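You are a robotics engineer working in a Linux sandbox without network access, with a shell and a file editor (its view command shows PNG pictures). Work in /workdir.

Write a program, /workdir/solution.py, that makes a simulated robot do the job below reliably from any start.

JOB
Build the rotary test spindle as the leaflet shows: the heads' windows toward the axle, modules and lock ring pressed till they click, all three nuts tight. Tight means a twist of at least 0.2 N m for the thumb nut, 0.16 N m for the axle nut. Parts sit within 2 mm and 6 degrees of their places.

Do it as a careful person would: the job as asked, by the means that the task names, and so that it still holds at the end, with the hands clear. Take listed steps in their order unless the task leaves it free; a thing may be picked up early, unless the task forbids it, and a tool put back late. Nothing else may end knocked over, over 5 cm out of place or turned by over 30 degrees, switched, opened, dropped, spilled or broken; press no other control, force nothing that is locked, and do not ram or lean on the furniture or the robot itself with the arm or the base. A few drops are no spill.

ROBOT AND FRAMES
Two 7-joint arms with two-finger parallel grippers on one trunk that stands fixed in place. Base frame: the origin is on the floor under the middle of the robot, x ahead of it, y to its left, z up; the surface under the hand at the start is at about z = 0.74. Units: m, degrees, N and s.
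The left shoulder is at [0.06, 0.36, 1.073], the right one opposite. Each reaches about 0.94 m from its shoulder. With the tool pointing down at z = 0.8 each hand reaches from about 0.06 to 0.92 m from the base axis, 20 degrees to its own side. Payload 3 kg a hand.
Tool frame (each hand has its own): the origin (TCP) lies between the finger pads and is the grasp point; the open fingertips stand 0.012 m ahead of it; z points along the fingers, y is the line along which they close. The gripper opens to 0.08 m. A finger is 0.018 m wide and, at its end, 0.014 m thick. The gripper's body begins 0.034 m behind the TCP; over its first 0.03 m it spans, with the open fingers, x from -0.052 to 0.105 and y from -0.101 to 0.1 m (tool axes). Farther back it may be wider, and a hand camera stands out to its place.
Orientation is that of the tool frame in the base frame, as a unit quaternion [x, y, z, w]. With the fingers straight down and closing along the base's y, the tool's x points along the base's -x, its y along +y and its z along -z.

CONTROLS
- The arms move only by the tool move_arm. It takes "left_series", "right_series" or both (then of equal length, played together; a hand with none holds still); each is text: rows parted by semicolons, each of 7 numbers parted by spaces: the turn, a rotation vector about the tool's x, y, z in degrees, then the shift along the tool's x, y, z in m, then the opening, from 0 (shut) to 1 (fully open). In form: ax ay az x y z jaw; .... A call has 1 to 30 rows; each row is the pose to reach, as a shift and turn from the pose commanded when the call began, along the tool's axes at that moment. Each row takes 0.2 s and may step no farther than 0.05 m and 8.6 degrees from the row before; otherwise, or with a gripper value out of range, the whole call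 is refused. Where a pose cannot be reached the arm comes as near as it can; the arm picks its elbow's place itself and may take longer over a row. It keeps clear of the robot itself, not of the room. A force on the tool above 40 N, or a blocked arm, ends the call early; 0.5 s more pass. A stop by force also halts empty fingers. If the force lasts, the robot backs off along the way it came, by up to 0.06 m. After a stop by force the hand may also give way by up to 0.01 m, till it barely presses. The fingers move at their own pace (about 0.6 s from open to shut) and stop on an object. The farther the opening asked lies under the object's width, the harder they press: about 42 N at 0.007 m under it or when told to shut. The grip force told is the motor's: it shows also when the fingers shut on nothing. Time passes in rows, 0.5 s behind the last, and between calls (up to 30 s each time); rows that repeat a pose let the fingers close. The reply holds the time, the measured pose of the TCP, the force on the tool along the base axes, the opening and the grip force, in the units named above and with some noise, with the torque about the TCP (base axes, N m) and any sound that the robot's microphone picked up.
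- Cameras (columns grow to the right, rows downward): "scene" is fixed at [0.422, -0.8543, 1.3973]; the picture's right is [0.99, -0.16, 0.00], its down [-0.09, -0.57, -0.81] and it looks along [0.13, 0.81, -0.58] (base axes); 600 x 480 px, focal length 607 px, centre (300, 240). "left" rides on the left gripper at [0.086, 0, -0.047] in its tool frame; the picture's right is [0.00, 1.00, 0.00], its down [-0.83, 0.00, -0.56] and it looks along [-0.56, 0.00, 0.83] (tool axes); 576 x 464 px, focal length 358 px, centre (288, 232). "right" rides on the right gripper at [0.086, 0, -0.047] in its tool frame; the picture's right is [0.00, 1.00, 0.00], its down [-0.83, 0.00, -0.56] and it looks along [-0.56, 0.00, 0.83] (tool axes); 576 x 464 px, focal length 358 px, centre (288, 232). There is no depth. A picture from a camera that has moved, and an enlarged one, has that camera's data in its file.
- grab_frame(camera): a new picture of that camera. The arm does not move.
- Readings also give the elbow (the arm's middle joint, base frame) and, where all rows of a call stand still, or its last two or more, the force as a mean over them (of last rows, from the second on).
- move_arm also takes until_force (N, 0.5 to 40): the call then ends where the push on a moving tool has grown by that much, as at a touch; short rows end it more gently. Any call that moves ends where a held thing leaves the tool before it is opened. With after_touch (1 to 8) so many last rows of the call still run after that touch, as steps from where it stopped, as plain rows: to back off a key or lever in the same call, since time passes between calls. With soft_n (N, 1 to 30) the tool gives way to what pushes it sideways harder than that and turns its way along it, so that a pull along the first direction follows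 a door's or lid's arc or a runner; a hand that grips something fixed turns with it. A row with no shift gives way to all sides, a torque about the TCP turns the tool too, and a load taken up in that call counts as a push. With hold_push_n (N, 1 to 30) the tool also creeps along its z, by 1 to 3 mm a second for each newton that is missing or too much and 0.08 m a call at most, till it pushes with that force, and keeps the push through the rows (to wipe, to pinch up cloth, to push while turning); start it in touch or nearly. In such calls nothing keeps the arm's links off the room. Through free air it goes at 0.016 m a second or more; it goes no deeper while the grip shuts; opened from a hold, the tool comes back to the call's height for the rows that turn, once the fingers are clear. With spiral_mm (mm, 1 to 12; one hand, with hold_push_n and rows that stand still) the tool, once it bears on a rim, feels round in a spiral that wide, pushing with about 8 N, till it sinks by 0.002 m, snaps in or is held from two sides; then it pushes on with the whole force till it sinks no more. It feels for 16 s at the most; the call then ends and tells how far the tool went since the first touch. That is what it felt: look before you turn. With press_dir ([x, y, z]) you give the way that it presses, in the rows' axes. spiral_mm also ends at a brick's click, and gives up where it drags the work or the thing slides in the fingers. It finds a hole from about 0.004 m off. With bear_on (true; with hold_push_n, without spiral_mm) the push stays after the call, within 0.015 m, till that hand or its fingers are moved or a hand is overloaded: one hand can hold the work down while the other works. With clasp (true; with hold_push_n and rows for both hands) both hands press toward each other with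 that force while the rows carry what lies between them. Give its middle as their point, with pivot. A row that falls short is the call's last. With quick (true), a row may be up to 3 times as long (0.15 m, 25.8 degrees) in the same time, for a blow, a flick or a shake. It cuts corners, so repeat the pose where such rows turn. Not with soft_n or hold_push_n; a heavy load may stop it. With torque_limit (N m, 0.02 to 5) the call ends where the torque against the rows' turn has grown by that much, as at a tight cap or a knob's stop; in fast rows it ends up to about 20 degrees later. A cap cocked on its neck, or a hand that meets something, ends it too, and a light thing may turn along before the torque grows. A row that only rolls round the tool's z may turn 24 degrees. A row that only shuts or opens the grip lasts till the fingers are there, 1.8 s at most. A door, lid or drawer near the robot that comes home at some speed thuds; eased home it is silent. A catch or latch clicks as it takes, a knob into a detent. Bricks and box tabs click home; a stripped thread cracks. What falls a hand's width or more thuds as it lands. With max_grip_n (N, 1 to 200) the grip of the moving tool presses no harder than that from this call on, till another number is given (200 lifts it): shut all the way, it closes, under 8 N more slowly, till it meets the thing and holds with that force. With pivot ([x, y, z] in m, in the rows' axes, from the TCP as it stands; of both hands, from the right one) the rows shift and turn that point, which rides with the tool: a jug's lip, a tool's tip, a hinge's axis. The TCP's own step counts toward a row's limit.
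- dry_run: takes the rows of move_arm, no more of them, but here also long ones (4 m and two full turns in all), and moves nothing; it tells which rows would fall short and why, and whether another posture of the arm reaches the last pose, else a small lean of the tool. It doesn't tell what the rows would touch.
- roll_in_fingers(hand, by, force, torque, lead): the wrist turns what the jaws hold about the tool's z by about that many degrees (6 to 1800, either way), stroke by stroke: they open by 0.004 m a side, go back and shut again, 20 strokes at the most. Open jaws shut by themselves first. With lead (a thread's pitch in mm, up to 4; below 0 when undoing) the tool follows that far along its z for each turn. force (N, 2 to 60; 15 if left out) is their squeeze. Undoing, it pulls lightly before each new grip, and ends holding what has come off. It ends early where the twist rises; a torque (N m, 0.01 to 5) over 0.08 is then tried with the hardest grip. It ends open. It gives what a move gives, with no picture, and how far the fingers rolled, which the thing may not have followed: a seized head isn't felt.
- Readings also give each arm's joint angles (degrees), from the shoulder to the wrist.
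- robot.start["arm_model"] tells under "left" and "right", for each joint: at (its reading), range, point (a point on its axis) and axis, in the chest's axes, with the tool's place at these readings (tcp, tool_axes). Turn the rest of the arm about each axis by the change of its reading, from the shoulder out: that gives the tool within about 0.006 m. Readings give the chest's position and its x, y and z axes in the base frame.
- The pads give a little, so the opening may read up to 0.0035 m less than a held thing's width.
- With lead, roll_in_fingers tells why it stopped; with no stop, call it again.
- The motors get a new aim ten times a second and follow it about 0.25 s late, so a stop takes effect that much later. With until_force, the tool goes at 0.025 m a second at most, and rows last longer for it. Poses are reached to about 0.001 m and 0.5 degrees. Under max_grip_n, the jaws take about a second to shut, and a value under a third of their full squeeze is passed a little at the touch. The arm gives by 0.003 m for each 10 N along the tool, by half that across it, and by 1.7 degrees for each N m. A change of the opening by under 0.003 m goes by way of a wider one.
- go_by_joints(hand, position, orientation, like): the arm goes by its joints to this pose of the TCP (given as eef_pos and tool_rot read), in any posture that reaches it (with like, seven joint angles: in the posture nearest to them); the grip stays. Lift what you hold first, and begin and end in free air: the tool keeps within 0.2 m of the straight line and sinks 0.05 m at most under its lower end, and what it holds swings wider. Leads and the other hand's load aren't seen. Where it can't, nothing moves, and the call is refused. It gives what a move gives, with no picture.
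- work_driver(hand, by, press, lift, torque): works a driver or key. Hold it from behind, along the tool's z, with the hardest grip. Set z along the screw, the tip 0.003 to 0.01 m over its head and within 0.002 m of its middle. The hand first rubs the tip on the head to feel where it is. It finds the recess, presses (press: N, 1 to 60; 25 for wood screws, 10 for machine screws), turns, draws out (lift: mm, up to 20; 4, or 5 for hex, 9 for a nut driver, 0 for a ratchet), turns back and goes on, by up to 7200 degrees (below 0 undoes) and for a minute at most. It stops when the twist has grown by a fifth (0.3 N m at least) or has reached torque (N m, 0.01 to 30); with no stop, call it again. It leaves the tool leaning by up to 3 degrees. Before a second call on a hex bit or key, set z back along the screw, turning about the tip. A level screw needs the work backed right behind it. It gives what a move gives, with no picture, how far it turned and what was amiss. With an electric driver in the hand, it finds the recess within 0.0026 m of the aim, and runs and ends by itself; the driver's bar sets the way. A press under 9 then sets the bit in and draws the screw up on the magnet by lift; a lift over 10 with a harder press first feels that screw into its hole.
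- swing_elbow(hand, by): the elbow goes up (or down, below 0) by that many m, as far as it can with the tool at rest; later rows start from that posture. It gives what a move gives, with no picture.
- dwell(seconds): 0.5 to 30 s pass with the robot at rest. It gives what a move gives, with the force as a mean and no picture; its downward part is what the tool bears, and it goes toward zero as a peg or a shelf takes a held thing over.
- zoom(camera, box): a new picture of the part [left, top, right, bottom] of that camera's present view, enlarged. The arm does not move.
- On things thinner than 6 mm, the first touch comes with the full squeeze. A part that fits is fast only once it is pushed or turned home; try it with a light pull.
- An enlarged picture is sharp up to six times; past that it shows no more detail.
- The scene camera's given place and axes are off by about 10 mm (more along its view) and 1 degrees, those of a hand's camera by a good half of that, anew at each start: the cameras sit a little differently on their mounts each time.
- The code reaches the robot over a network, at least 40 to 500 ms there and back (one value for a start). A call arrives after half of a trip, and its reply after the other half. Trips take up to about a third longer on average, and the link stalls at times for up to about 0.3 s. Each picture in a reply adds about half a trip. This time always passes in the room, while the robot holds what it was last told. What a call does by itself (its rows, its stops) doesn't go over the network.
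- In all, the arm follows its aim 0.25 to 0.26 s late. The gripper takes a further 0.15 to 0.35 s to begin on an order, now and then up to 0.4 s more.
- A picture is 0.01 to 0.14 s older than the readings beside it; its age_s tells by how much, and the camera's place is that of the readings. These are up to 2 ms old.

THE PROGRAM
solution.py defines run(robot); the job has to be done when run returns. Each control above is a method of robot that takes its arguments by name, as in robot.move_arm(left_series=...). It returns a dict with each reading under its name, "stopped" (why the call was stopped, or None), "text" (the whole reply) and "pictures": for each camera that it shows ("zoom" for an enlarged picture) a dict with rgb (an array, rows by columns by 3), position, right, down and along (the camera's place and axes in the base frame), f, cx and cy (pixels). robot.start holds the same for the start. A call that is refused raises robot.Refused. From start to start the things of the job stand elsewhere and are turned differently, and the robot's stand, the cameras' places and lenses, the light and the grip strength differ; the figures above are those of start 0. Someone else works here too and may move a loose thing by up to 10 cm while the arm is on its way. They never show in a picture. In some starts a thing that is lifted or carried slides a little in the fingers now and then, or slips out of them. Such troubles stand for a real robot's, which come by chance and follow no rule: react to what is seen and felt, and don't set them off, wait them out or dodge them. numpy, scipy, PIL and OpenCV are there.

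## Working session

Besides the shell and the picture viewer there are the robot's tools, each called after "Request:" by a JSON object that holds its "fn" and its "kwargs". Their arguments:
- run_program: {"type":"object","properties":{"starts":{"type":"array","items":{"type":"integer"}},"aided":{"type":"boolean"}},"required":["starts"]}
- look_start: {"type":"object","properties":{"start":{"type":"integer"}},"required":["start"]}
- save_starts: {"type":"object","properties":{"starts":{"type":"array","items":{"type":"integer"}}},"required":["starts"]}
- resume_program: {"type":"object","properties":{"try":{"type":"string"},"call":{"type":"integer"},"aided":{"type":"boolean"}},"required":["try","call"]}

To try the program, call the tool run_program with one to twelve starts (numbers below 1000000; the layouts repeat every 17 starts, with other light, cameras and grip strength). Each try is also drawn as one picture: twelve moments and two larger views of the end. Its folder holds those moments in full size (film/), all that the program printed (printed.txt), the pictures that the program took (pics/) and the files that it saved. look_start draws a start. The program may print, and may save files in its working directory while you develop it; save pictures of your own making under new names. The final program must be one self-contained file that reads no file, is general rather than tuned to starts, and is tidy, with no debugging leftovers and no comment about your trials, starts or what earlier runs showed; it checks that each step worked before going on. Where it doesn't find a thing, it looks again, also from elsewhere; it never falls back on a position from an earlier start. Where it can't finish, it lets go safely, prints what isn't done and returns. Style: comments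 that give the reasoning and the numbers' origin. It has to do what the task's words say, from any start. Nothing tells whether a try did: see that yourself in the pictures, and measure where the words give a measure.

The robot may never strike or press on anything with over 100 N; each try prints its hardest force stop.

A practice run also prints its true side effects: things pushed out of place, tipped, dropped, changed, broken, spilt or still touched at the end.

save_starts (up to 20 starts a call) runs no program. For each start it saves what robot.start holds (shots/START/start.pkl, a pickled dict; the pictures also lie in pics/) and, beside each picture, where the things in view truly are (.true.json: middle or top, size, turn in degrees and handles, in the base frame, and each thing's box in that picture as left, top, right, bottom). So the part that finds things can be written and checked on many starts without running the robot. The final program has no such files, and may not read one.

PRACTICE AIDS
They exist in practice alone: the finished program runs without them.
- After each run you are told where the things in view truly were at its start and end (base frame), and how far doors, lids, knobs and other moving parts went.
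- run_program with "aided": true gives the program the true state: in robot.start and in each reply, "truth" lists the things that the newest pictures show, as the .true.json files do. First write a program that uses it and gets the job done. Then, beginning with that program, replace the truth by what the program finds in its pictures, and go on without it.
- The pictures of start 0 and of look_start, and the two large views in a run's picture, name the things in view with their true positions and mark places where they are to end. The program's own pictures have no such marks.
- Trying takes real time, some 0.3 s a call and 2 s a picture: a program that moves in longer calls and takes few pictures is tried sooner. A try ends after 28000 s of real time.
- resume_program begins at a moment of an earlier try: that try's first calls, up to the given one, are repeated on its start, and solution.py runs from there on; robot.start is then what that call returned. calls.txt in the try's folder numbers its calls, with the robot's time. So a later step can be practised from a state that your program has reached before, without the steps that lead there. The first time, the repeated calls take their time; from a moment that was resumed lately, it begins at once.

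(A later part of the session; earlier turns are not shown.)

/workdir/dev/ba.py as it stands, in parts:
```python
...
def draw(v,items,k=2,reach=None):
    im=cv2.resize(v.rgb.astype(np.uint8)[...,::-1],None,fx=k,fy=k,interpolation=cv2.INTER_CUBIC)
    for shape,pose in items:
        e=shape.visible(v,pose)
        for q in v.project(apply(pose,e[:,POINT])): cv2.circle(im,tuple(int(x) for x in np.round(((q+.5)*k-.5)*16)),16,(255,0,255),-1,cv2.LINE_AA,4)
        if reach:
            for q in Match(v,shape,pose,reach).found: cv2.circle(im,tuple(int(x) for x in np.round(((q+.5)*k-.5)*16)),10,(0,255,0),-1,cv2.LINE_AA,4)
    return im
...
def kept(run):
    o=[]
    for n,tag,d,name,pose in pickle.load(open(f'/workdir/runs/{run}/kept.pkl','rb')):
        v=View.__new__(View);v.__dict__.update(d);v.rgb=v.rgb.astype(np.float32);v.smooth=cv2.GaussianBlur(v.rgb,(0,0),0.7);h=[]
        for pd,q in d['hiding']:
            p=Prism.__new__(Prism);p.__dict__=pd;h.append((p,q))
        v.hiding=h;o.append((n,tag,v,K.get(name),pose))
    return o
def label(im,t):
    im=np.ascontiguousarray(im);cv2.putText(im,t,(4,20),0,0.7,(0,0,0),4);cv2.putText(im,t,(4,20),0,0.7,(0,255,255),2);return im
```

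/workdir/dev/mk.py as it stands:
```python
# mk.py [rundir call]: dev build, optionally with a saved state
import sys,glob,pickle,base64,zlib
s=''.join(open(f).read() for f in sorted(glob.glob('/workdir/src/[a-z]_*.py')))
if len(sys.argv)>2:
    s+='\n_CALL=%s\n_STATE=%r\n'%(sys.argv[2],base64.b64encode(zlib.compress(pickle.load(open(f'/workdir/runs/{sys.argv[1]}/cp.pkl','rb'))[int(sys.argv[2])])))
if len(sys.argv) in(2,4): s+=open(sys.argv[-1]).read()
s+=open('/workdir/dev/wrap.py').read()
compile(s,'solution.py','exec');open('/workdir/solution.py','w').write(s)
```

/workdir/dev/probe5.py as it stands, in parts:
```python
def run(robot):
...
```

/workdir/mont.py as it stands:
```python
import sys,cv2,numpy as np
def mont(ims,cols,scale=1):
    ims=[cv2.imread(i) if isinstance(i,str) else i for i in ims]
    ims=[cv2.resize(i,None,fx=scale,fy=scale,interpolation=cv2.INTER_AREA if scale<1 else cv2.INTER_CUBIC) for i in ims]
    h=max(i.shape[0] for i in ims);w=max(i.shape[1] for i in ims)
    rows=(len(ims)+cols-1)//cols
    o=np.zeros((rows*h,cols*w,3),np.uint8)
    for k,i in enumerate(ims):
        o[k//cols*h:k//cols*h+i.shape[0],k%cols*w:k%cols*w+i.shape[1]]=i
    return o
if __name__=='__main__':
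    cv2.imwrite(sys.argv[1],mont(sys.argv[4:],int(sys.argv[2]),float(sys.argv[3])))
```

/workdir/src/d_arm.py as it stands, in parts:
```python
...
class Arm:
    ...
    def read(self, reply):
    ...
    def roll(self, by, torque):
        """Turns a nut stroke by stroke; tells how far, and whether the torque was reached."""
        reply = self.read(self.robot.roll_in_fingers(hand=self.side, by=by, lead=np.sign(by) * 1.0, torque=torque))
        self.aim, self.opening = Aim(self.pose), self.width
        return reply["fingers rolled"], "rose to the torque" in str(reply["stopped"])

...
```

```bash
cd /workdir && grep -h roll_in runs/017_start2/log.txt runs/017_start4/log.txt | sed 's/roll_in_fingers.*-> //; s/ T=[^ ]*//; s/ g=[^ ]*//; s/fingers rolled//' | cut -c1-170 | head -20; python3 - <<'EOF'
exec(open('/workdir/dev/ba.py').read())
ims=[]
for run,rs in(('017_start1',[122,142,441]),('017_start2',[110,134]),('017_start4',[166,192,255,420,445,466]),('017_start3',[204])):
  for n,tag,v,k,pose in kept(run):
    if n in rs: ims.append(label(draw(v,[(k.shape,pose)] if k else [],1),f'{run[-1]}:{n} {tag}'))
cv2.imwrite('v/a.jpg',mont(ims,4,0.65))
EOF
```

```text
97 t=219.4 p=[659.3,60.4,791.3] yaw=-75.6 z=[0.1,0.2] F=[0.9,-0.1,-0.5] w=37.7 q=[15,44,12,98,-14,40,-40]  : 900.0 | strokes: 7
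99 t=282.7 p=[659.1,60.3,785.1] yaw=-76.7 z=[-0.6,-0.1] F=[-0.9,-0.1,-0.5] w=37.8 q=[14,45,14,97,-14,40,-42]  : 900.0 | strokes: 7
101 t=334.1 p=[658.6,60.5,786.5] yaw=-121.0 z=[0.1,0.2] F=[-0.2,0.1,0.0] w=37.1 q=[7,47,22,97,-24,41,-80] STOP : 544.0 | strokes: 6 | stopped: it turns too hard, or the s
103 t=398.2 p=[659.1,60.5,789.7] yaw=-120.3 z=[-0.4,0.5] F=[0.3,-0.2,-0.5] w=38.2 q=[7,47,22,96,-24,42,-79]  : 900.0 | strokes: 7
105 t=462.8 p=[658.4,61.6,788.1] yaw=120.3 z=[0.1,0.2] F=[-0.1,-0.3,0.8] w=37.7 q=[-9,54,41,95,-46,48,-187]  : 840.0 | strokes: 8
107 t=536.5 p=[658.9,61.7,789.0] yaw=-124.5 z=[0.3,0.4] F=[-0.6,0.2,0.1] w=37.8 q=[7,46,22,97,-25,41,-83] STOP : 766.0 | strokes: 7 | stopped: the twist at the wrist rose
123 t=615.4 p=[658.9,-98.8,790.0] yaw=-75.7 z=[-0.5,0.8] F=[0.6,0.3,-0.4] w=37.8 q=[31,60,10,68,-12,54,-33]  : 900.0 | strokes: 7
125 t=678.3 p=[658.5,-98.3,784.8] yaw=-75.6 z=[-0.7,-0.0] F=[-0.1,0.0,-0.8] w=37.8 q=[31,60,10,68,-10,53,-34]  : 900.0 | strokes: 7
127 t=745.0 p=[657.1,-98.0,785.3] yaw=114.9 z=[0.5,-0.6] F=[0.4,-0.8,0.1] w=38.0 q=[14,65,36,69,-39,57,-191]  : 890.0 | strokes: 8
129 t=821.0 p=[657.8,-98.9,788.8] yaw=173.0 z=[-0.7,0.0] F=[-0.6,-0.2,0.4] w=37.3 q=[19,63,28,68,-30,57,-137]  : 661.0 | strokes: 8
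131 t=846.8 p=[656.9,-98.9,787.2] yaw=-79.2 z=[0.0,-0.2] F=[-0.9,-0.2,-1.0] w=37.5 q=[30,59,11,70,-12,52,-36] STOP : 64.0 | strokes: 3 | stopped: the twist at the wrist r
120 t=289.6 p=[658.7,-39.8,789.2] yaw=-105.2 z=[-0.2,0.0] F=[0.1,0.3,0.2] w=38.0 q=[-102,-76,113,90,75,68,99]  : 900.0 | strokes: 6
122 t=354.3 p=[658.7,-40.0,787.4] yaw=-105.5 z=[-0.4,0.3] F=[0.4,0.5,-0.3] w=38.0 q=[-102,-76,113,90,75,68,99]  : 900.0 | strokes: 6
124 t=420.3 p=[658.6,-39.4,786.2] yaw=-105.8 z=[-0.1,0.1] F=[0.0,0.4,0.3] w=38.0 q=[-102,-76,113,90,75,68,99]  : 900.0 | strokes: 6
126 t=472.9 p=[658.6,-38.1,787.3] yaw=-26.7 z=[-0.3,0.2] F=[-0.1,-0.1,0.2] w=37.7 q=[-104,-72,117,90,70,65,21] STOP : 454.0 | strokes: 5 | stopped: the twist at the wrist
155 t=576.9 p=[658.4,-198.5,789.6] yaw=-120.0 z=[-0.6,0.3] F=[-0.1,0.6,-0.8] w=38.0 q=[-107,-72,112,104,76,65,95]  : 900.0 | strokes: 6
157 t=642.2 p=[658.2,-198.9,784.7] yaw=-120.5 z=[-0.1,-0.2] F=[-0.2,0.3,0.3] w=38.0 q=[-107,-72,112,104,76,65,96]  : 900.0 | strokes: 6
159 t=710.1 p=[656.9,-197.1,787.1] yaw=-120.3 z=[0.1,-0.7] F=[0.9,0.0,-0.8] w=37.7 q=[-106,-72,112,105,76,64,96]  : 900.0 | strokes: 6
161 t=777.6 p=[655.5,-198.5,788.5] yaw=-120.7 z=[-0.2,-0.6] F=[0.0,-0.4,-0.9] w=38.4 q=[-106,-72,112,105,76,64,96]  : 900.0 | strokes: 6
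163 t=816.0 p=[655.3,-199.0,786.9] yaw=-32.4 z=[0.6,-0.2] F=[0.5,-0.1,-0.4] w=39.1 q=[-109,-66,117,106,72,59,8] STOP : 272.0 | strokes: 4 | stopped: the twist at the wris
```

View /workdir/v/a.jpg

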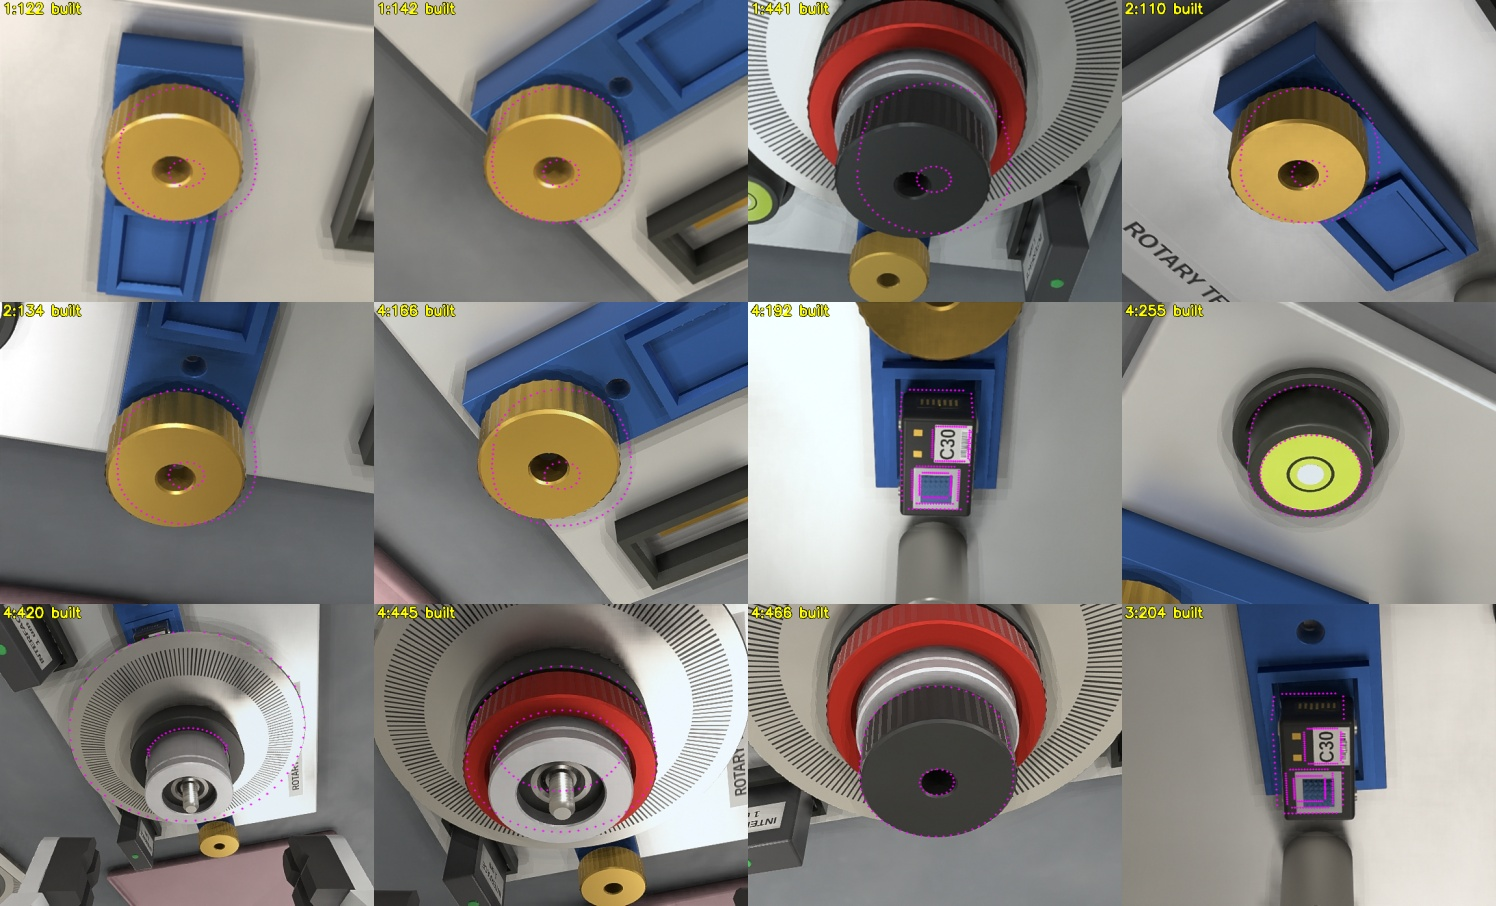

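```bash
cd /workdir && python3 - <<'EOF'
import re,numpy as np
for s in(0,1,2,3,4):
    prev={};o=[];h=None;Q=[]
    for l in open(f'runs/017_start{s}/log.txt'):
        m=re.match(r'(\d+) \w+ (?:hand=)?(left|right).* p=(\[[^]]*\]) yaw=(\S+) z=(\S+).* q=(\[[^]]*\])',l)
        if m:
            q=eval(m[6]);p=prev.get(m[2]);Q.append(q)
            if p and (abs(q[2])>65)!=(abs(p[0][2])>65): print(s,m[1],m[2],p,'->',q,m[3],m[4],m[5])
            prev[m[2]]=(q,m[3],m[4])
        w=l.replace('[',' ').replace(']',' ').split()
        if w[1]=='seen': name=w[3]
        if w[1]=='held': h=(name,float(w[9]),float(w[6])-float(w[2]),float(w[7]),float(w[11]))
        if w[1]=='carried': o.append('%s %.1f/%.1f d%.1f w%.0f'%(h[0][:4],h[1],float(w[5]),h[2],h[4]))
    print(s,'|'.join(o))
import pickle
print([j['range'] for j in pickle.load(open('shots/0/start.pkl','rb'))['arm_model']['left']['joints']] if 0 else {k:pickle.load(open('shots/0/start.pkl','rb'))['arm_model'][k]['range'] for k in('left','right')})
EOF
grep -m1 'pressed.*snap' runs/017_start0/log.txt; sed -n '/level checkpoint/,/built/p' runs/017_start1/log.txt | grep -A8 'over check' | sed 's/ q=\[[^]]*\]//' | cut -c1-200
```

```text
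0 brac 1.0/1.0 d-0.6 w24|brac 0.8/0.8 d-0.1 w24|nut 1.0/1.0 d0.0 w24|nut 1.0/1.0 d-0.2 w24|head 1.0/1.0 d-0.3 w12|head 0.9/1.0 d-0.8 w12|leve 1.0/1.0 d0.6 w20|modu 0.8/1.0 d-0.3 w11|modu 0.8/1.0 d-0.0 w11|bear 1.0/1.0 d-0.0 w24|spac 0.9/1.0 d-0.3 w15|bear 1.0/1.0 d-0.5 w25|hub 0.8/0.8 d0.3 w33|disc 0.9/0.8 d-0.1 w50|ring 1.0/1.0 d0.4 w47|nut 0.9/1.0 d0.4 w29
1 brac 1.0/1.0 d-0.7 w24|brac 0.9/0.8 d-0.5 w24|nut 1.0/1.0 d-0.0 w24|nut 1.0/1.0 d0.1 w24|head 0.9/1.0 d-0.6 w12|head 0.6/0.6 d0.9 w12|leve 1.0/1.0 d-0.2 w20|modu 1.0/1.0 d-0.9 w12|modu 0.9/1.0 d-0.2 w12|bear 1.0/1.0 d-0.1 w25|spac 0.9/0.9 d-0.6 w15|bear 1.0/1.0 d0.1 w25|hub 1.0/0.9 d-0.2 w34|disc 0.9/0.9 d0.2 w49|ring 1.0/0.9 d-0.1 w47|nut 0.9/1.0 d0.1 w29
   # pressed [ 0.09 -0.1  -0.48] [-11.9   5.8  24.6] snap
   # ===== over checkpoint 213
214 move_arm left=5:0.01171 0.003796 -0.02378 0.233 -0.004 8.088 0 until_force=3 -> t=725.0 p=[558.2,-35.6,776.1] yaw=-149.9 z=[0.0,0.0] F=[-0.4,0.2,-0.2] T=[-0.02,0.01,-0.02] w=20.4 g=27.7 STOP stopp
   # landed [-1.55 -0.74  3.04] over plate 3.04
215 move_arm left=14:0 0 0 0 0 0 0 hold_push_n=4.0 press_dir=[0.0, -0.0, 1.0] -> t=728.4 p=[558.7,-36.0,776.0] yaw=-149.9 z=[0.0,-0.1] F=[-0.9,-0.3,4.0] T=[-0.02,0.07,0.03] w=20.4 g=28.1  
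   # rubbed 0.50 [-1.05 -1.14  2.94] [-0.9 -0.3  4. ]
216 move_arm left=14:0 0 0 0 0 0 0 hold_push_n=4.0 press_dir=[0.0, -0.0, 1.0] -> t=731.8 p=[559.5,-34.8,774.8] yaw=-149.7 z=[0.1,-0.1] F=[2.8,-0.2,2.4] T=[-0.01,-0.05,0.02] w=20.4 g=28.0  
   # rubbed 0.90 [-0.25  0.06  1.74] [ 2.8 -0.2  2.4]
217 move_arm left=14:0 0 0 0 0 0 0 hold_push_n=4.0 press_dir=[0.0, -0.0, 1.0] -> t=735.2 p=[559.9,-34.9,774.5] yaw=-149.7 z=[0.1,0.0] F=[2.8,1.2,3.5] T=[0.01,0.01,0.0] w=20.4 g=27.9  
   # rubbed 0.60 [ 0.15 -0.04  1.44] [2.8 1.2 3.5]Traceback (most recent call last):
  File "<stdin>", line 11, in <module>
IndexError: list index out of range
```

```bash
cd /workdir && wc -l src/*.py dev/wrap.py dev/mk.py && cat src/a_geom.py src/b_fit.py
```

```text
   71 src/a_geom.py
  406 src/b_fit.py
  124 src/c_parts.py
  250 src/d_arm.py
  153 src/e_see.py
   93 src/f_plan.py
  261 src/g_job.py
   63 dev/wrap.py
    8 dev/mk.py
 1429 total
import itertools

import cv2
import numpy as np
from scipy.spatial.transform import Rotation

MM = 1e-3
UP = np.array([0.0, 0.0, 1.0])


# ------------------------------------------------------------------------- frames

def frame(place=(0, 0, 0), turn=(0, 0, 0)):
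    """A 4 x 4 pose from a place and a rotation vector in degrees."""
    pose = np.eye(4)
    pose[:3, :3] = cv2.Rodrigues(np.radians(np.asarray(turn, float)))[0]
    pose[:3, 3] = place
    return pose


def flat(place, yaw=0.0):
    return frame(place, (0, 0, yaw))


def inverse(pose):
    back = np.eye(4)
    back[:3, :3] = pose[:3, :3].T
    back[:3, 3] = -pose[:3, :3].T @ pose[:3, 3]
    return back


def apply(pose, points):
    return np.asarray(points, float) @ pose[:3, :3].T + pose[:3, 3]


def shifted(pose, by):
    return frame(by) @ pose


def at_height(pose, z):
    return shifted(pose, UP * (z - pose[2, 3]))


def turn_of(pose):
    return Rotation.from_matrix(pose[:3, :3]).as_rotvec(degrees=True)


def yaw_of(pose):
    """The heading, taken from the y axis so that it serves for parts and for the tool."""
    return np.degrees(np.arctan2(-pose[0, 1], pose[1, 1]))


def tilt_of(pose):
    return np.degrees(np.arccos(np.clip(pose[2, 2], -1, 1)))


def wrap(angle, period=360.0):
    return (angle + period / 2) % period - period / 2


def length(vectors):
    return np.linalg.norm(vectors, axis=-1)


def unit(vectors):
    return vectors / np.maximum(length(vectors), 1e-12)[..., None]


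def pointing_down(place, yaw=0.0, lean=0.0):
    """A tool pose. Yaw 0 has the camera on the robot's side; a lean swings the fingers away from it."""
    return flat(place, yaw) @ frame(turn=(0, 180 - lean, 0))


# ------------------------------------------------------------------------- pictures

# The hand camera in the tool frame as the data sheet gives it; the true mount is measured in each run.
CAMERA = frame((0.086, 0, -0.047), (0, -34.24, 0)) @ flat((0, 0, 0), 90)


def told_camera(picture):
    pose = frame(picture["position"])
    axes = np.column_stack([picture["right"], picture["down"], picture["along"]])
    pose[:3, :3] = Rotation.from_matrix(axes).as_matrix()
    return pose


class View:
    """A hand camera's picture, with the pose of the tool that carried the camera."""

    def __init__(self, picture, tool, mount):
        self.rgb = np.asarray(picture["rgb"], np.float32)
        self.smooth = cv2.GaussianBlur(self.rgb, (0, 0), 0.7)
        self.f = float(picture["f"])
        # The given centre counts from the picture's corner, array indices from a pixel's middle.
        self.centre = np.array([picture["cx"], picture["cy"]]) - 0.5
        self.size = np.array(self.rgb.shape[1::-1])
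        self.tool, self.camera = tool, tool @ mount
        self.hiding = []

    def mounted(self, mount):
        self.camera = self.tool @ mount
        return self

    def hidden(self, points, grown=0.0):
        """Which of these points lie behind something that is known to be in the way."""
        hidden = np.zeros(len(points), bool)
        for prism, pose in self.hiding:
            back = inverse(pose)
            hidden |= prism.hides(apply(back, points), apply(back, self.camera[:3, 3]), grown)
        return hidden

    def unhidden(self, points):
        return points[~self.hidden(points)]

    def pixels(self, seen):
        """Pixels of points in the camera's own frame."""
        return seen[..., :2] / np.maximum(seen[..., 2:], 1e-3) * self.f + self.centre

    def project(self, points):
        return self.pixels(apply(inverse(self.camera), points))

    def on_plane(self, pixels, z):
        """Where the rays through these pixels meet the level plane at z."""
        slopes = (np.asarray(pixels, float) - self.centre) / self.f
        rays = slopes @ self.camera[:3, :2].T + self.camera[:3, 2]
        return self.camera[:3, 3] + rays * (z - self.camera[2, 3]) / np.minimum(rays[..., 2:], -1e-3)

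    def shows(self, pixels, border=2.0):
        return np.all((pixels > border) & (pixels < self.size - 1 - border), axis=-1)

    def colours(self, pixels):
        """Colours at a grid (rows by columns by 2) of pixel places."""
        return cv2.remap(self.smooth, pixels.astype(np.float32), None, cv2.INTER_LINEAR,
                         borderMode=cv2.BORDER_REPLICATE)


# ------------------------------------------------------------------------- shapes

def circle(diameter, x=0.0, y=0.0, corners=60):
    """Outlines are in mm and run counter-clockwise."""
    angles = np.arange(corners) * 2 * np.pi / corners
    return np.column_stack([x + diameter / 2 * np.cos(angles), y + diameter / 2 * np.sin(angles)])


def rectangle(long, wide, x=0.0, y=0.0):
    return np.array([[1, 1], [-1, 1], [-1, -1], [1, -1]]) * [long / 2, wide / 2] + [x, y]


def side_normals(outline):
    sides = unit(np.roll(outline, -1, axis=0) - outline)
    return np.column_stack([sides[:, 1], -sides[:, 0]])


def widened(outline, by):
    after = side_normals(outline)
    before = np.roll(after, 1, axis=0)
    return outline + by * (before + after) / (1 + np.sum(before * after, axis=1))[:, None]


def along_outline(outline):
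    """Sample points and outward normals: a circle's own corners, or 14 on each straight side."""
    normals = side_normals(outline)
    if len(outline) > 8:
        return outline, unit(normals + np.roll(normals, 1, axis=0))
    shares = np.linspace(0.1, 0.9, 14)[None, :, None]
    points = outline[:, None] + shares * (np.roll(outline, -1, axis=0) - outline)[:, None]
    return points.reshape(-1, 2), np.repeat(normals, shares.size, axis=0)


def with_z(points, z):
    return np.column_stack([points, np.broadcast_to(z, len(points))]).astype(float)


class Prism:
    """A convex outline drawn out from one height to another (mm), perhaps with a hole through it."""

    def __init__(self, outline, low, high, hole=None):
        self.outline = outline[::max(1, len(outline) // 20)] * MM
        self.low, self.high = low * MM, high * MM
        self.sides = self.half_planes(self.outline)
        self.hole = None if hole is None else self.half_planes(hole * MM)
        self.corners = np.concatenate([with_z(self.outline, z) for z in (self.low, self.high)])
        self.middle = self.corners.mean(axis=0)
        self.radius = length(self.corners - self.middle).max()

    @staticmethod
    def half_planes(outline):
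        normals = side_normals(outline)
        return normals, np.sum(normals * outline, axis=1)

    def hides(self, points, eye, grown):
        """Which sight lines from points to the eye (all in the prism's frame) pass through it."""
        normals, offsets = self.sides
        normals = np.vstack([with_z(normals, 0), UP, -UP])
        offsets = np.r_[offsets, self.high, -self.low] + grown
        rays = eye - points
        rate = rays @ normals.T
        rate[np.abs(rate) < 1e-12] = 1e-12
        crossing = (offsets - points @ normals.T) / rate
        enter = np.maximum(np.where(rate < 0, crossing, 0).max(axis=1), 0)
        leave = np.minimum(np.where(rate > 0, crossing, 1).min(axis=1), 1)
        hidden = enter < leave
        if self.hole is not None:
            normals, offsets = self.hole
            ends = [(points + share[:, None] * rays)[:, :2] @ normals.T < offsets - grown
                    for share in (enter, leave)]
            hidden &= ~np.all(ends, axis=(0, 2))
        return hidden

    def distance(self, points):
        """How far points are outside the farthest face; negative inside."""
        normals, offsets = self.sides
        beside = (points[:, :2] @ normals.T - offsets).max(axis=1)
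        return np.maximum(beside, np.maximum(points[:, 2] - self.high, self.low - points[:, 2]))


def clearance(points, solids, enough=0.02):
    """The least distance from the points to the solids (pairs of prism and pose), up to `enough`."""
    low, high = points.min(axis=0), points.max(axis=0)
    for prism, pose in solids:
        middle = apply(pose, prism.middle)
        if length(np.clip(middle, low, high) - middle) < prism.radius + enough:
            enough = min(enough, prism.distance(apply(inverse(pose), points)).min())
    return enough


# How the colour changes on crossing an edge outward, as weights on red, green and blue.
ANY = (0, 0, 0)
DARK_INSIDE = (0.58, 0.58, 0.58)
LIGHT_INSIDE = (-0.58, -0.58, -0.58)

# An edge sample is a row of six vectors. Its second face is zero where the edge shows whenever
# the first face does; otherwise it is used only as an outline, with just one face toward the eye.
POINT, TANGENT, OUTWARD, FACE, SECOND_FACE, CHANGE = range(6)


def edge_samples(points, tangent, outward, face, second_face, change):
    columns = (points * MM, tangent, outward, face, second_face, change)
    return np.stack([np.broadcast_to(column, points.shape) for column in columns], axis=1).astype(float)


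def marking(outline, z, change):
    """The border of a patch on a face that looks up."""
    points, normals = along_outline(outline)
    outward = with_z(normals, 0)
    return edge_samples(with_z(points, z), np.cross(UP, outward), outward, UP, 0, change)


def rim(outline, z, change, face=UP, hole=False):
    """Where a level face meets an upright wall, used where it stands against the background."""
    points, normals = along_outline(outline)
    wall = with_z(-normals if hole else normals, 0)
    return edge_samples(with_z(points, z), np.cross(UP, wall), wall + face, face, wall, change)


def uprights(outline, low, high, change, count=6):
    """The upright lines of a wall, of which those at its left and right end show."""
    after = np.repeat(with_z(side_normals(outline), 0), count, axis=0)
    before = np.roll(after, count, axis=0)
    heights = np.tile(low + (high - low) * np.linspace(0.15, 0.85, count), len(outline))
    points = with_z(np.repeat(outline, count, axis=0), heights)
    return edge_samples(points, UP, before + after, before, after, change)


def silhouette(outline, low, high, change, hole=None, bevel=0.0):
    """All that may outline a prism. Of a bevelled rim the middle of the bevel is taken."""
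    edges = [uprights(outline, low, high, change)]
    for z, face in ((high - bevel / 2, UP), (low + bevel / 2, -UP)):
        edges.append(rim(widened(outline, -bevel / 2), z, change, face))
        if hole is not None:
            edges.append(rim(widened(hole, bevel / 2), z, change, face, hole=True))
    return np.concatenate(edges)


def moved(edges, pose):
    edges = edges.copy()
    edges[:, :CHANGE] = edges[:, :CHANGE] @ pose[:3, :3].T
    edges[:, POINT] += pose[:3, 3]
    return edges


class Shape:
    """What a thing shows (edges) and what it fills (prisms)."""

    def __init__(self, edges, prisms):
        self.edges = np.concatenate(edges)
        self.prisms = prisms
        points = self.edges[:, POINT]
        self.middle = (points.min(axis=0) + points.max(axis=0)) / 2
        self.radius = length(points - self.middle).max()

    def solids(self, pose):
        return [(prism, pose) for prism in self.prisms]

    def visible(self, view, pose, clipped=True):
        """The edge samples that face the camera, lie in the picture and are not hidden."""
        eye = view.camera[:3, 3]
        sight = apply(inverse(pose), eye) - self.edges[:, POINT]
        first, second = (np.sum(sight * self.edges[:, k], axis=1) > 0 for k in (FACE, SECOND_FACE))
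        edges = self.edges[first != second]
        if clipped:
            edges = edges[view.shows(view.project(apply(pose, edges[:, POINT])), 4)]
        # Own prisms are shrunk, since the edges lie on them; others are grown to keep off their edges.
        # An outline with more of the same thing behind it doesn't show either.
        own_eye = apply(inverse(pose), eye)
        for prism in self.prisms:
            beyond = edges[:, SECOND_FACE].any(axis=1)[:, None] * (edges[:, POINT] - own_eye)
            edges = edges[~prism.hides(edges[:, POINT] + beyond, own_eye, -0.6 * MM)]
        return edges[~view.hidden(apply(pose, edges[:, POINT]), 0.8 * MM)] if len(edges) else edges


# ------------------------------------------------------------------------- fitting shapes to pictures

GRAIN = 3.0     # grey levels a pixel; a weaker edge may be the camera's grain


class Match:
    """The picture's strongest fitting edge within `reach` pixels across each visible edge sample."""

    STEP = 0.5      # pixels between colour samples

    def __init__(self, view, shape, pose, reach, weakest=GRAIN):
        edges = shape.visible(view, pose)
        self.view, self.expected = view, len(edges)
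        self.points, self.normals, self.found = np.zeros((0, 3)), np.zeros((0, 2)), np.zeros((0, 2))
        if not len(edges):
            return
        at, ahead, outside = (view.project(apply(pose, edges[:, POINT] + step))
                              for step in (0, 0.1 * MM * edges[:, TANGENT], 0.1 * MM * edges[:, OUTWARD]))
        tangents = unit(ahead - at)
        normals = tangents[:, ::-1] * [1, -1]
        normals *= np.where(np.sum(normals * (outside - at), axis=1) < 0, -1, 1)[:, None]
        count = int(reach / self.STEP) + 2
        steps = np.arange(-count, count + 1) * self.STEP
        line = at[:, None] + steps[None, :, None] * normals[:, None]
        colours = sum(view.colours(line + aside * tangents[:, None]) for aside in (-1.2, 0, 1.2)) / 3
        slope = (colours[:, 2:] - colours[:, :-2]) / (2 * self.STEP)
        change = edges[:, None, CHANGE]
        strength = np.where(change.any(axis=2), np.sum(slope * change, axis=2), length(slope))
        left, middle, right = strength[:, :-2], strength[:, 1:-1], strength[:, 2:]
        steps = steps[2:-2]
        peaks = np.where((middle >= left) & (middle > right), middle, 0)
        best = np.arange(len(at)), np.argmax(peaks * np.exp(-(steps / reach) ** 2), axis=1)
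        bend = np.minimum(left[best] - 2 * middle[best] + right[best], -1e-6)
        offset = steps[best[1]] + self.STEP * 0.5 * (left[best] - right[best]) / bend
        kept = peaks[best] > weakest
        self.points, self.normals = edges[kept, POINT], normals[kept]
        self.found = (at + offset[:, None] * normals)[kept]

    def misses(self, pose, camera=None):
        """Pixels between the found edges and the shape at this pose."""
        camera = self.view.camera if camera is None else camera
        pixels = self.view.pixels(apply(inverse(camera) @ pose, self.points))
        return np.sum((pixels - self.found) * self.normals, axis=1)


def robust_step(misses, start, scale, spread):
    """The small changes (mm, degrees) near `start` that best cancel `misses`, ignoring stray edges.

    `spread` is how large each change is expected to be; it steadies what the picture leaves open.
    """
    now = misses(start)
    slopes = np.column_stack([(misses(start + 0.01 * step) - now) / 0.01 for step in np.eye(len(start))])
    at_zero = now - slopes @ start
    stiffness = np.diag(np.broadcast_to(scale / np.asarray(spread, float), len(start)) ** 2)
    change = start
    for width in (4 * scale, 2 * scale, scale, scale, scale):
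        weighted = slopes.T / (1 + ((at_zero + slopes @ change) / width) ** 2) ** 2
        change = -np.linalg.solve(weighted @ slopes + stiffness, weighted @ at_zero)
    return change


def nudge(change):
    """The small motion for three shifts in mm and three turns in degrees."""
    return frame(np.asarray(change[:3]) * MM, change[3:])


# Expected changes of a thing that lies flat: it shifts and turns on its support, nothing else.
SLIDING = (20, 20, 1e-4, 1e-4, 1e-4, 20)


def agreement(views, shape, pose, within=0.6 * MM, weakest=GRAIN):
    """The share of the edges that should show and do."""
    hits = expected = 0
    for view in views:
        tolerance = max(1.0, within * view.f / length(pose[:3, 3] - view.camera[:3, 3]))
        match = Match(view, shape, pose, 2 * tolerance, weakest)
        hits += np.sum(np.abs(match.misses(pose)) < tolerance)
        expected += match.expected
    return hits / max(expected, 25)


def fit(views, shape, pose, reaches=(4, 3, 2), spread=SLIDING, axes=None):
    """The pose near the given one at which the shape lies on the pictures' edges.

    The changes are counted along and about `axes`, by default the base's, through the thing.
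    """
    axes = frame(pose[:3, 3]) if axes is None else axes
    fixed = inverse(axes) @ pose
    change = np.zeros(6)
    for reach in reaches:
        matches = [Match(view, shape, pose, reach) for view in views]

        def misses(trial):
            there = axes @ nudge(trial) @ fixed
            return np.concatenate([match.misses(there) for match in matches])

        change = robust_step(misses, change, reach / 3, spread)
        pose = axes @ nudge(change) @ fixed
    return pose


class TopView:
    """A picture laid flat on the level plane through `middle`: rows run along x, columns along y."""

    def __init__(self, view, middle, radius, cell):
        self.view, self.cell, self.z = view, cell, middle[2]
        count = int(np.ceil(radius / cell))
        self.corner = np.asarray(middle[:2]) - count * cell
        self.points = self.place(np.moveaxis(np.indices((2 * count + 1,) * 2), 0, -1))
        pixels = view.project(self.points)
        self.seen = view.shows(pixels)
        # Where a cell spans several pixels they are averaged first.
        span = cell * view.f / length(middle - view.camera[:3, 3])
        picture = cv2.GaussianBlur(view.rgb, (0, 0), max(0.4 * span, 0.3))
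        self.rgb = cv2.remap(picture, pixels.astype(np.float32), None, cv2.INTER_LINEAR,
                             borderMode=cv2.BORDER_REPLICATE)
        self.fields = {}

    def place(self, cells):
        level = self.corner + np.asarray(cells) * self.cell
        return np.concatenate([level, np.full(level.shape[:-1] + (1,), self.z)], axis=-1)

    def cells(self, points):
        """Where points off the plane appear on it."""
        return (self.view.on_plane(self.view.project(points), self.z)[:, :2] - self.corner) / self.cell

    def directions(self, change):
        """The way that this colour change runs, as complex numbers of size 1 at clear edges.

        For a change of either sign the angle is doubled, which makes opposite ways the same.
        """
        if change not in self.fields:
            shade = cv2.GaussianBlur(self.rgb @ np.float32(change if any(change) else DARK_INSIDE), (0, 0), 0.7)
            along_x, along_y = np.gradient(shade)
            field = (along_x + 1j * along_y) * self.seen
            field /= np.sqrt(np.abs(field) ** 2 + 6.0 ** 2)
            self.fields[change] = field if any(change) else field ** 2
        return self.fields[change]


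def sweep(view, shape, poses, radius, cell):
    """Slides each pose (all at about one place) up to `radius` over the plane; gives the best score and pose."""
    middle = apply(poses[0], shape.middle)
    top = TopView(view, middle, radius + 2 * shape.radius, cell)
    steps = int(radius / cell)
    best = (-1.0, poses[0])
    for pose in poses:
        edges = moved(shape.visible(view, pose, clipped=False), pose)
        edges = edges[::max(1, len(edges) // 70)]
        if not len(edges):
            continue
        at, ahead, outside = (top.cells(edges[:, POINT] + step) @ [1, 1j]
                              for step in (0, 0.1 * MM * edges[:, TANGENT], 0.1 * MM * edges[:, OUTWARD]))
        normals = 1j * np.exp(1j * np.angle(ahead - at))
        normals *= np.where((np.conj(normals) * (outside - at)).real < 0, -1, 1)
        firsts = np.rint(np.column_stack([at.real, at.imag])).astype(int) - steps
        firsts = np.clip(firsts, 0, len(top.rgb) - 2 * steps - 1)
        total = np.zeros((2 * steps + 1,) * 2, np.complex64)
        for (row, column), normal, change in zip(firsts, normals, map(tuple, edges[:, CHANGE])):
            weight = np.complex64(np.conj(normal if any(change) else normal ** 2))
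            total += weight * top.directions(change)[row:row + len(total), column:column + len(total)]
        peak = np.unravel_index(np.argmax(total.real), total.shape)
        score = total.real[peak] / max(len(edges), 25)
        if score > best[0]:
            best = (score, shifted(pose, np.r_[(np.array(peak) - steps) * cell, 0]))
    return best
```

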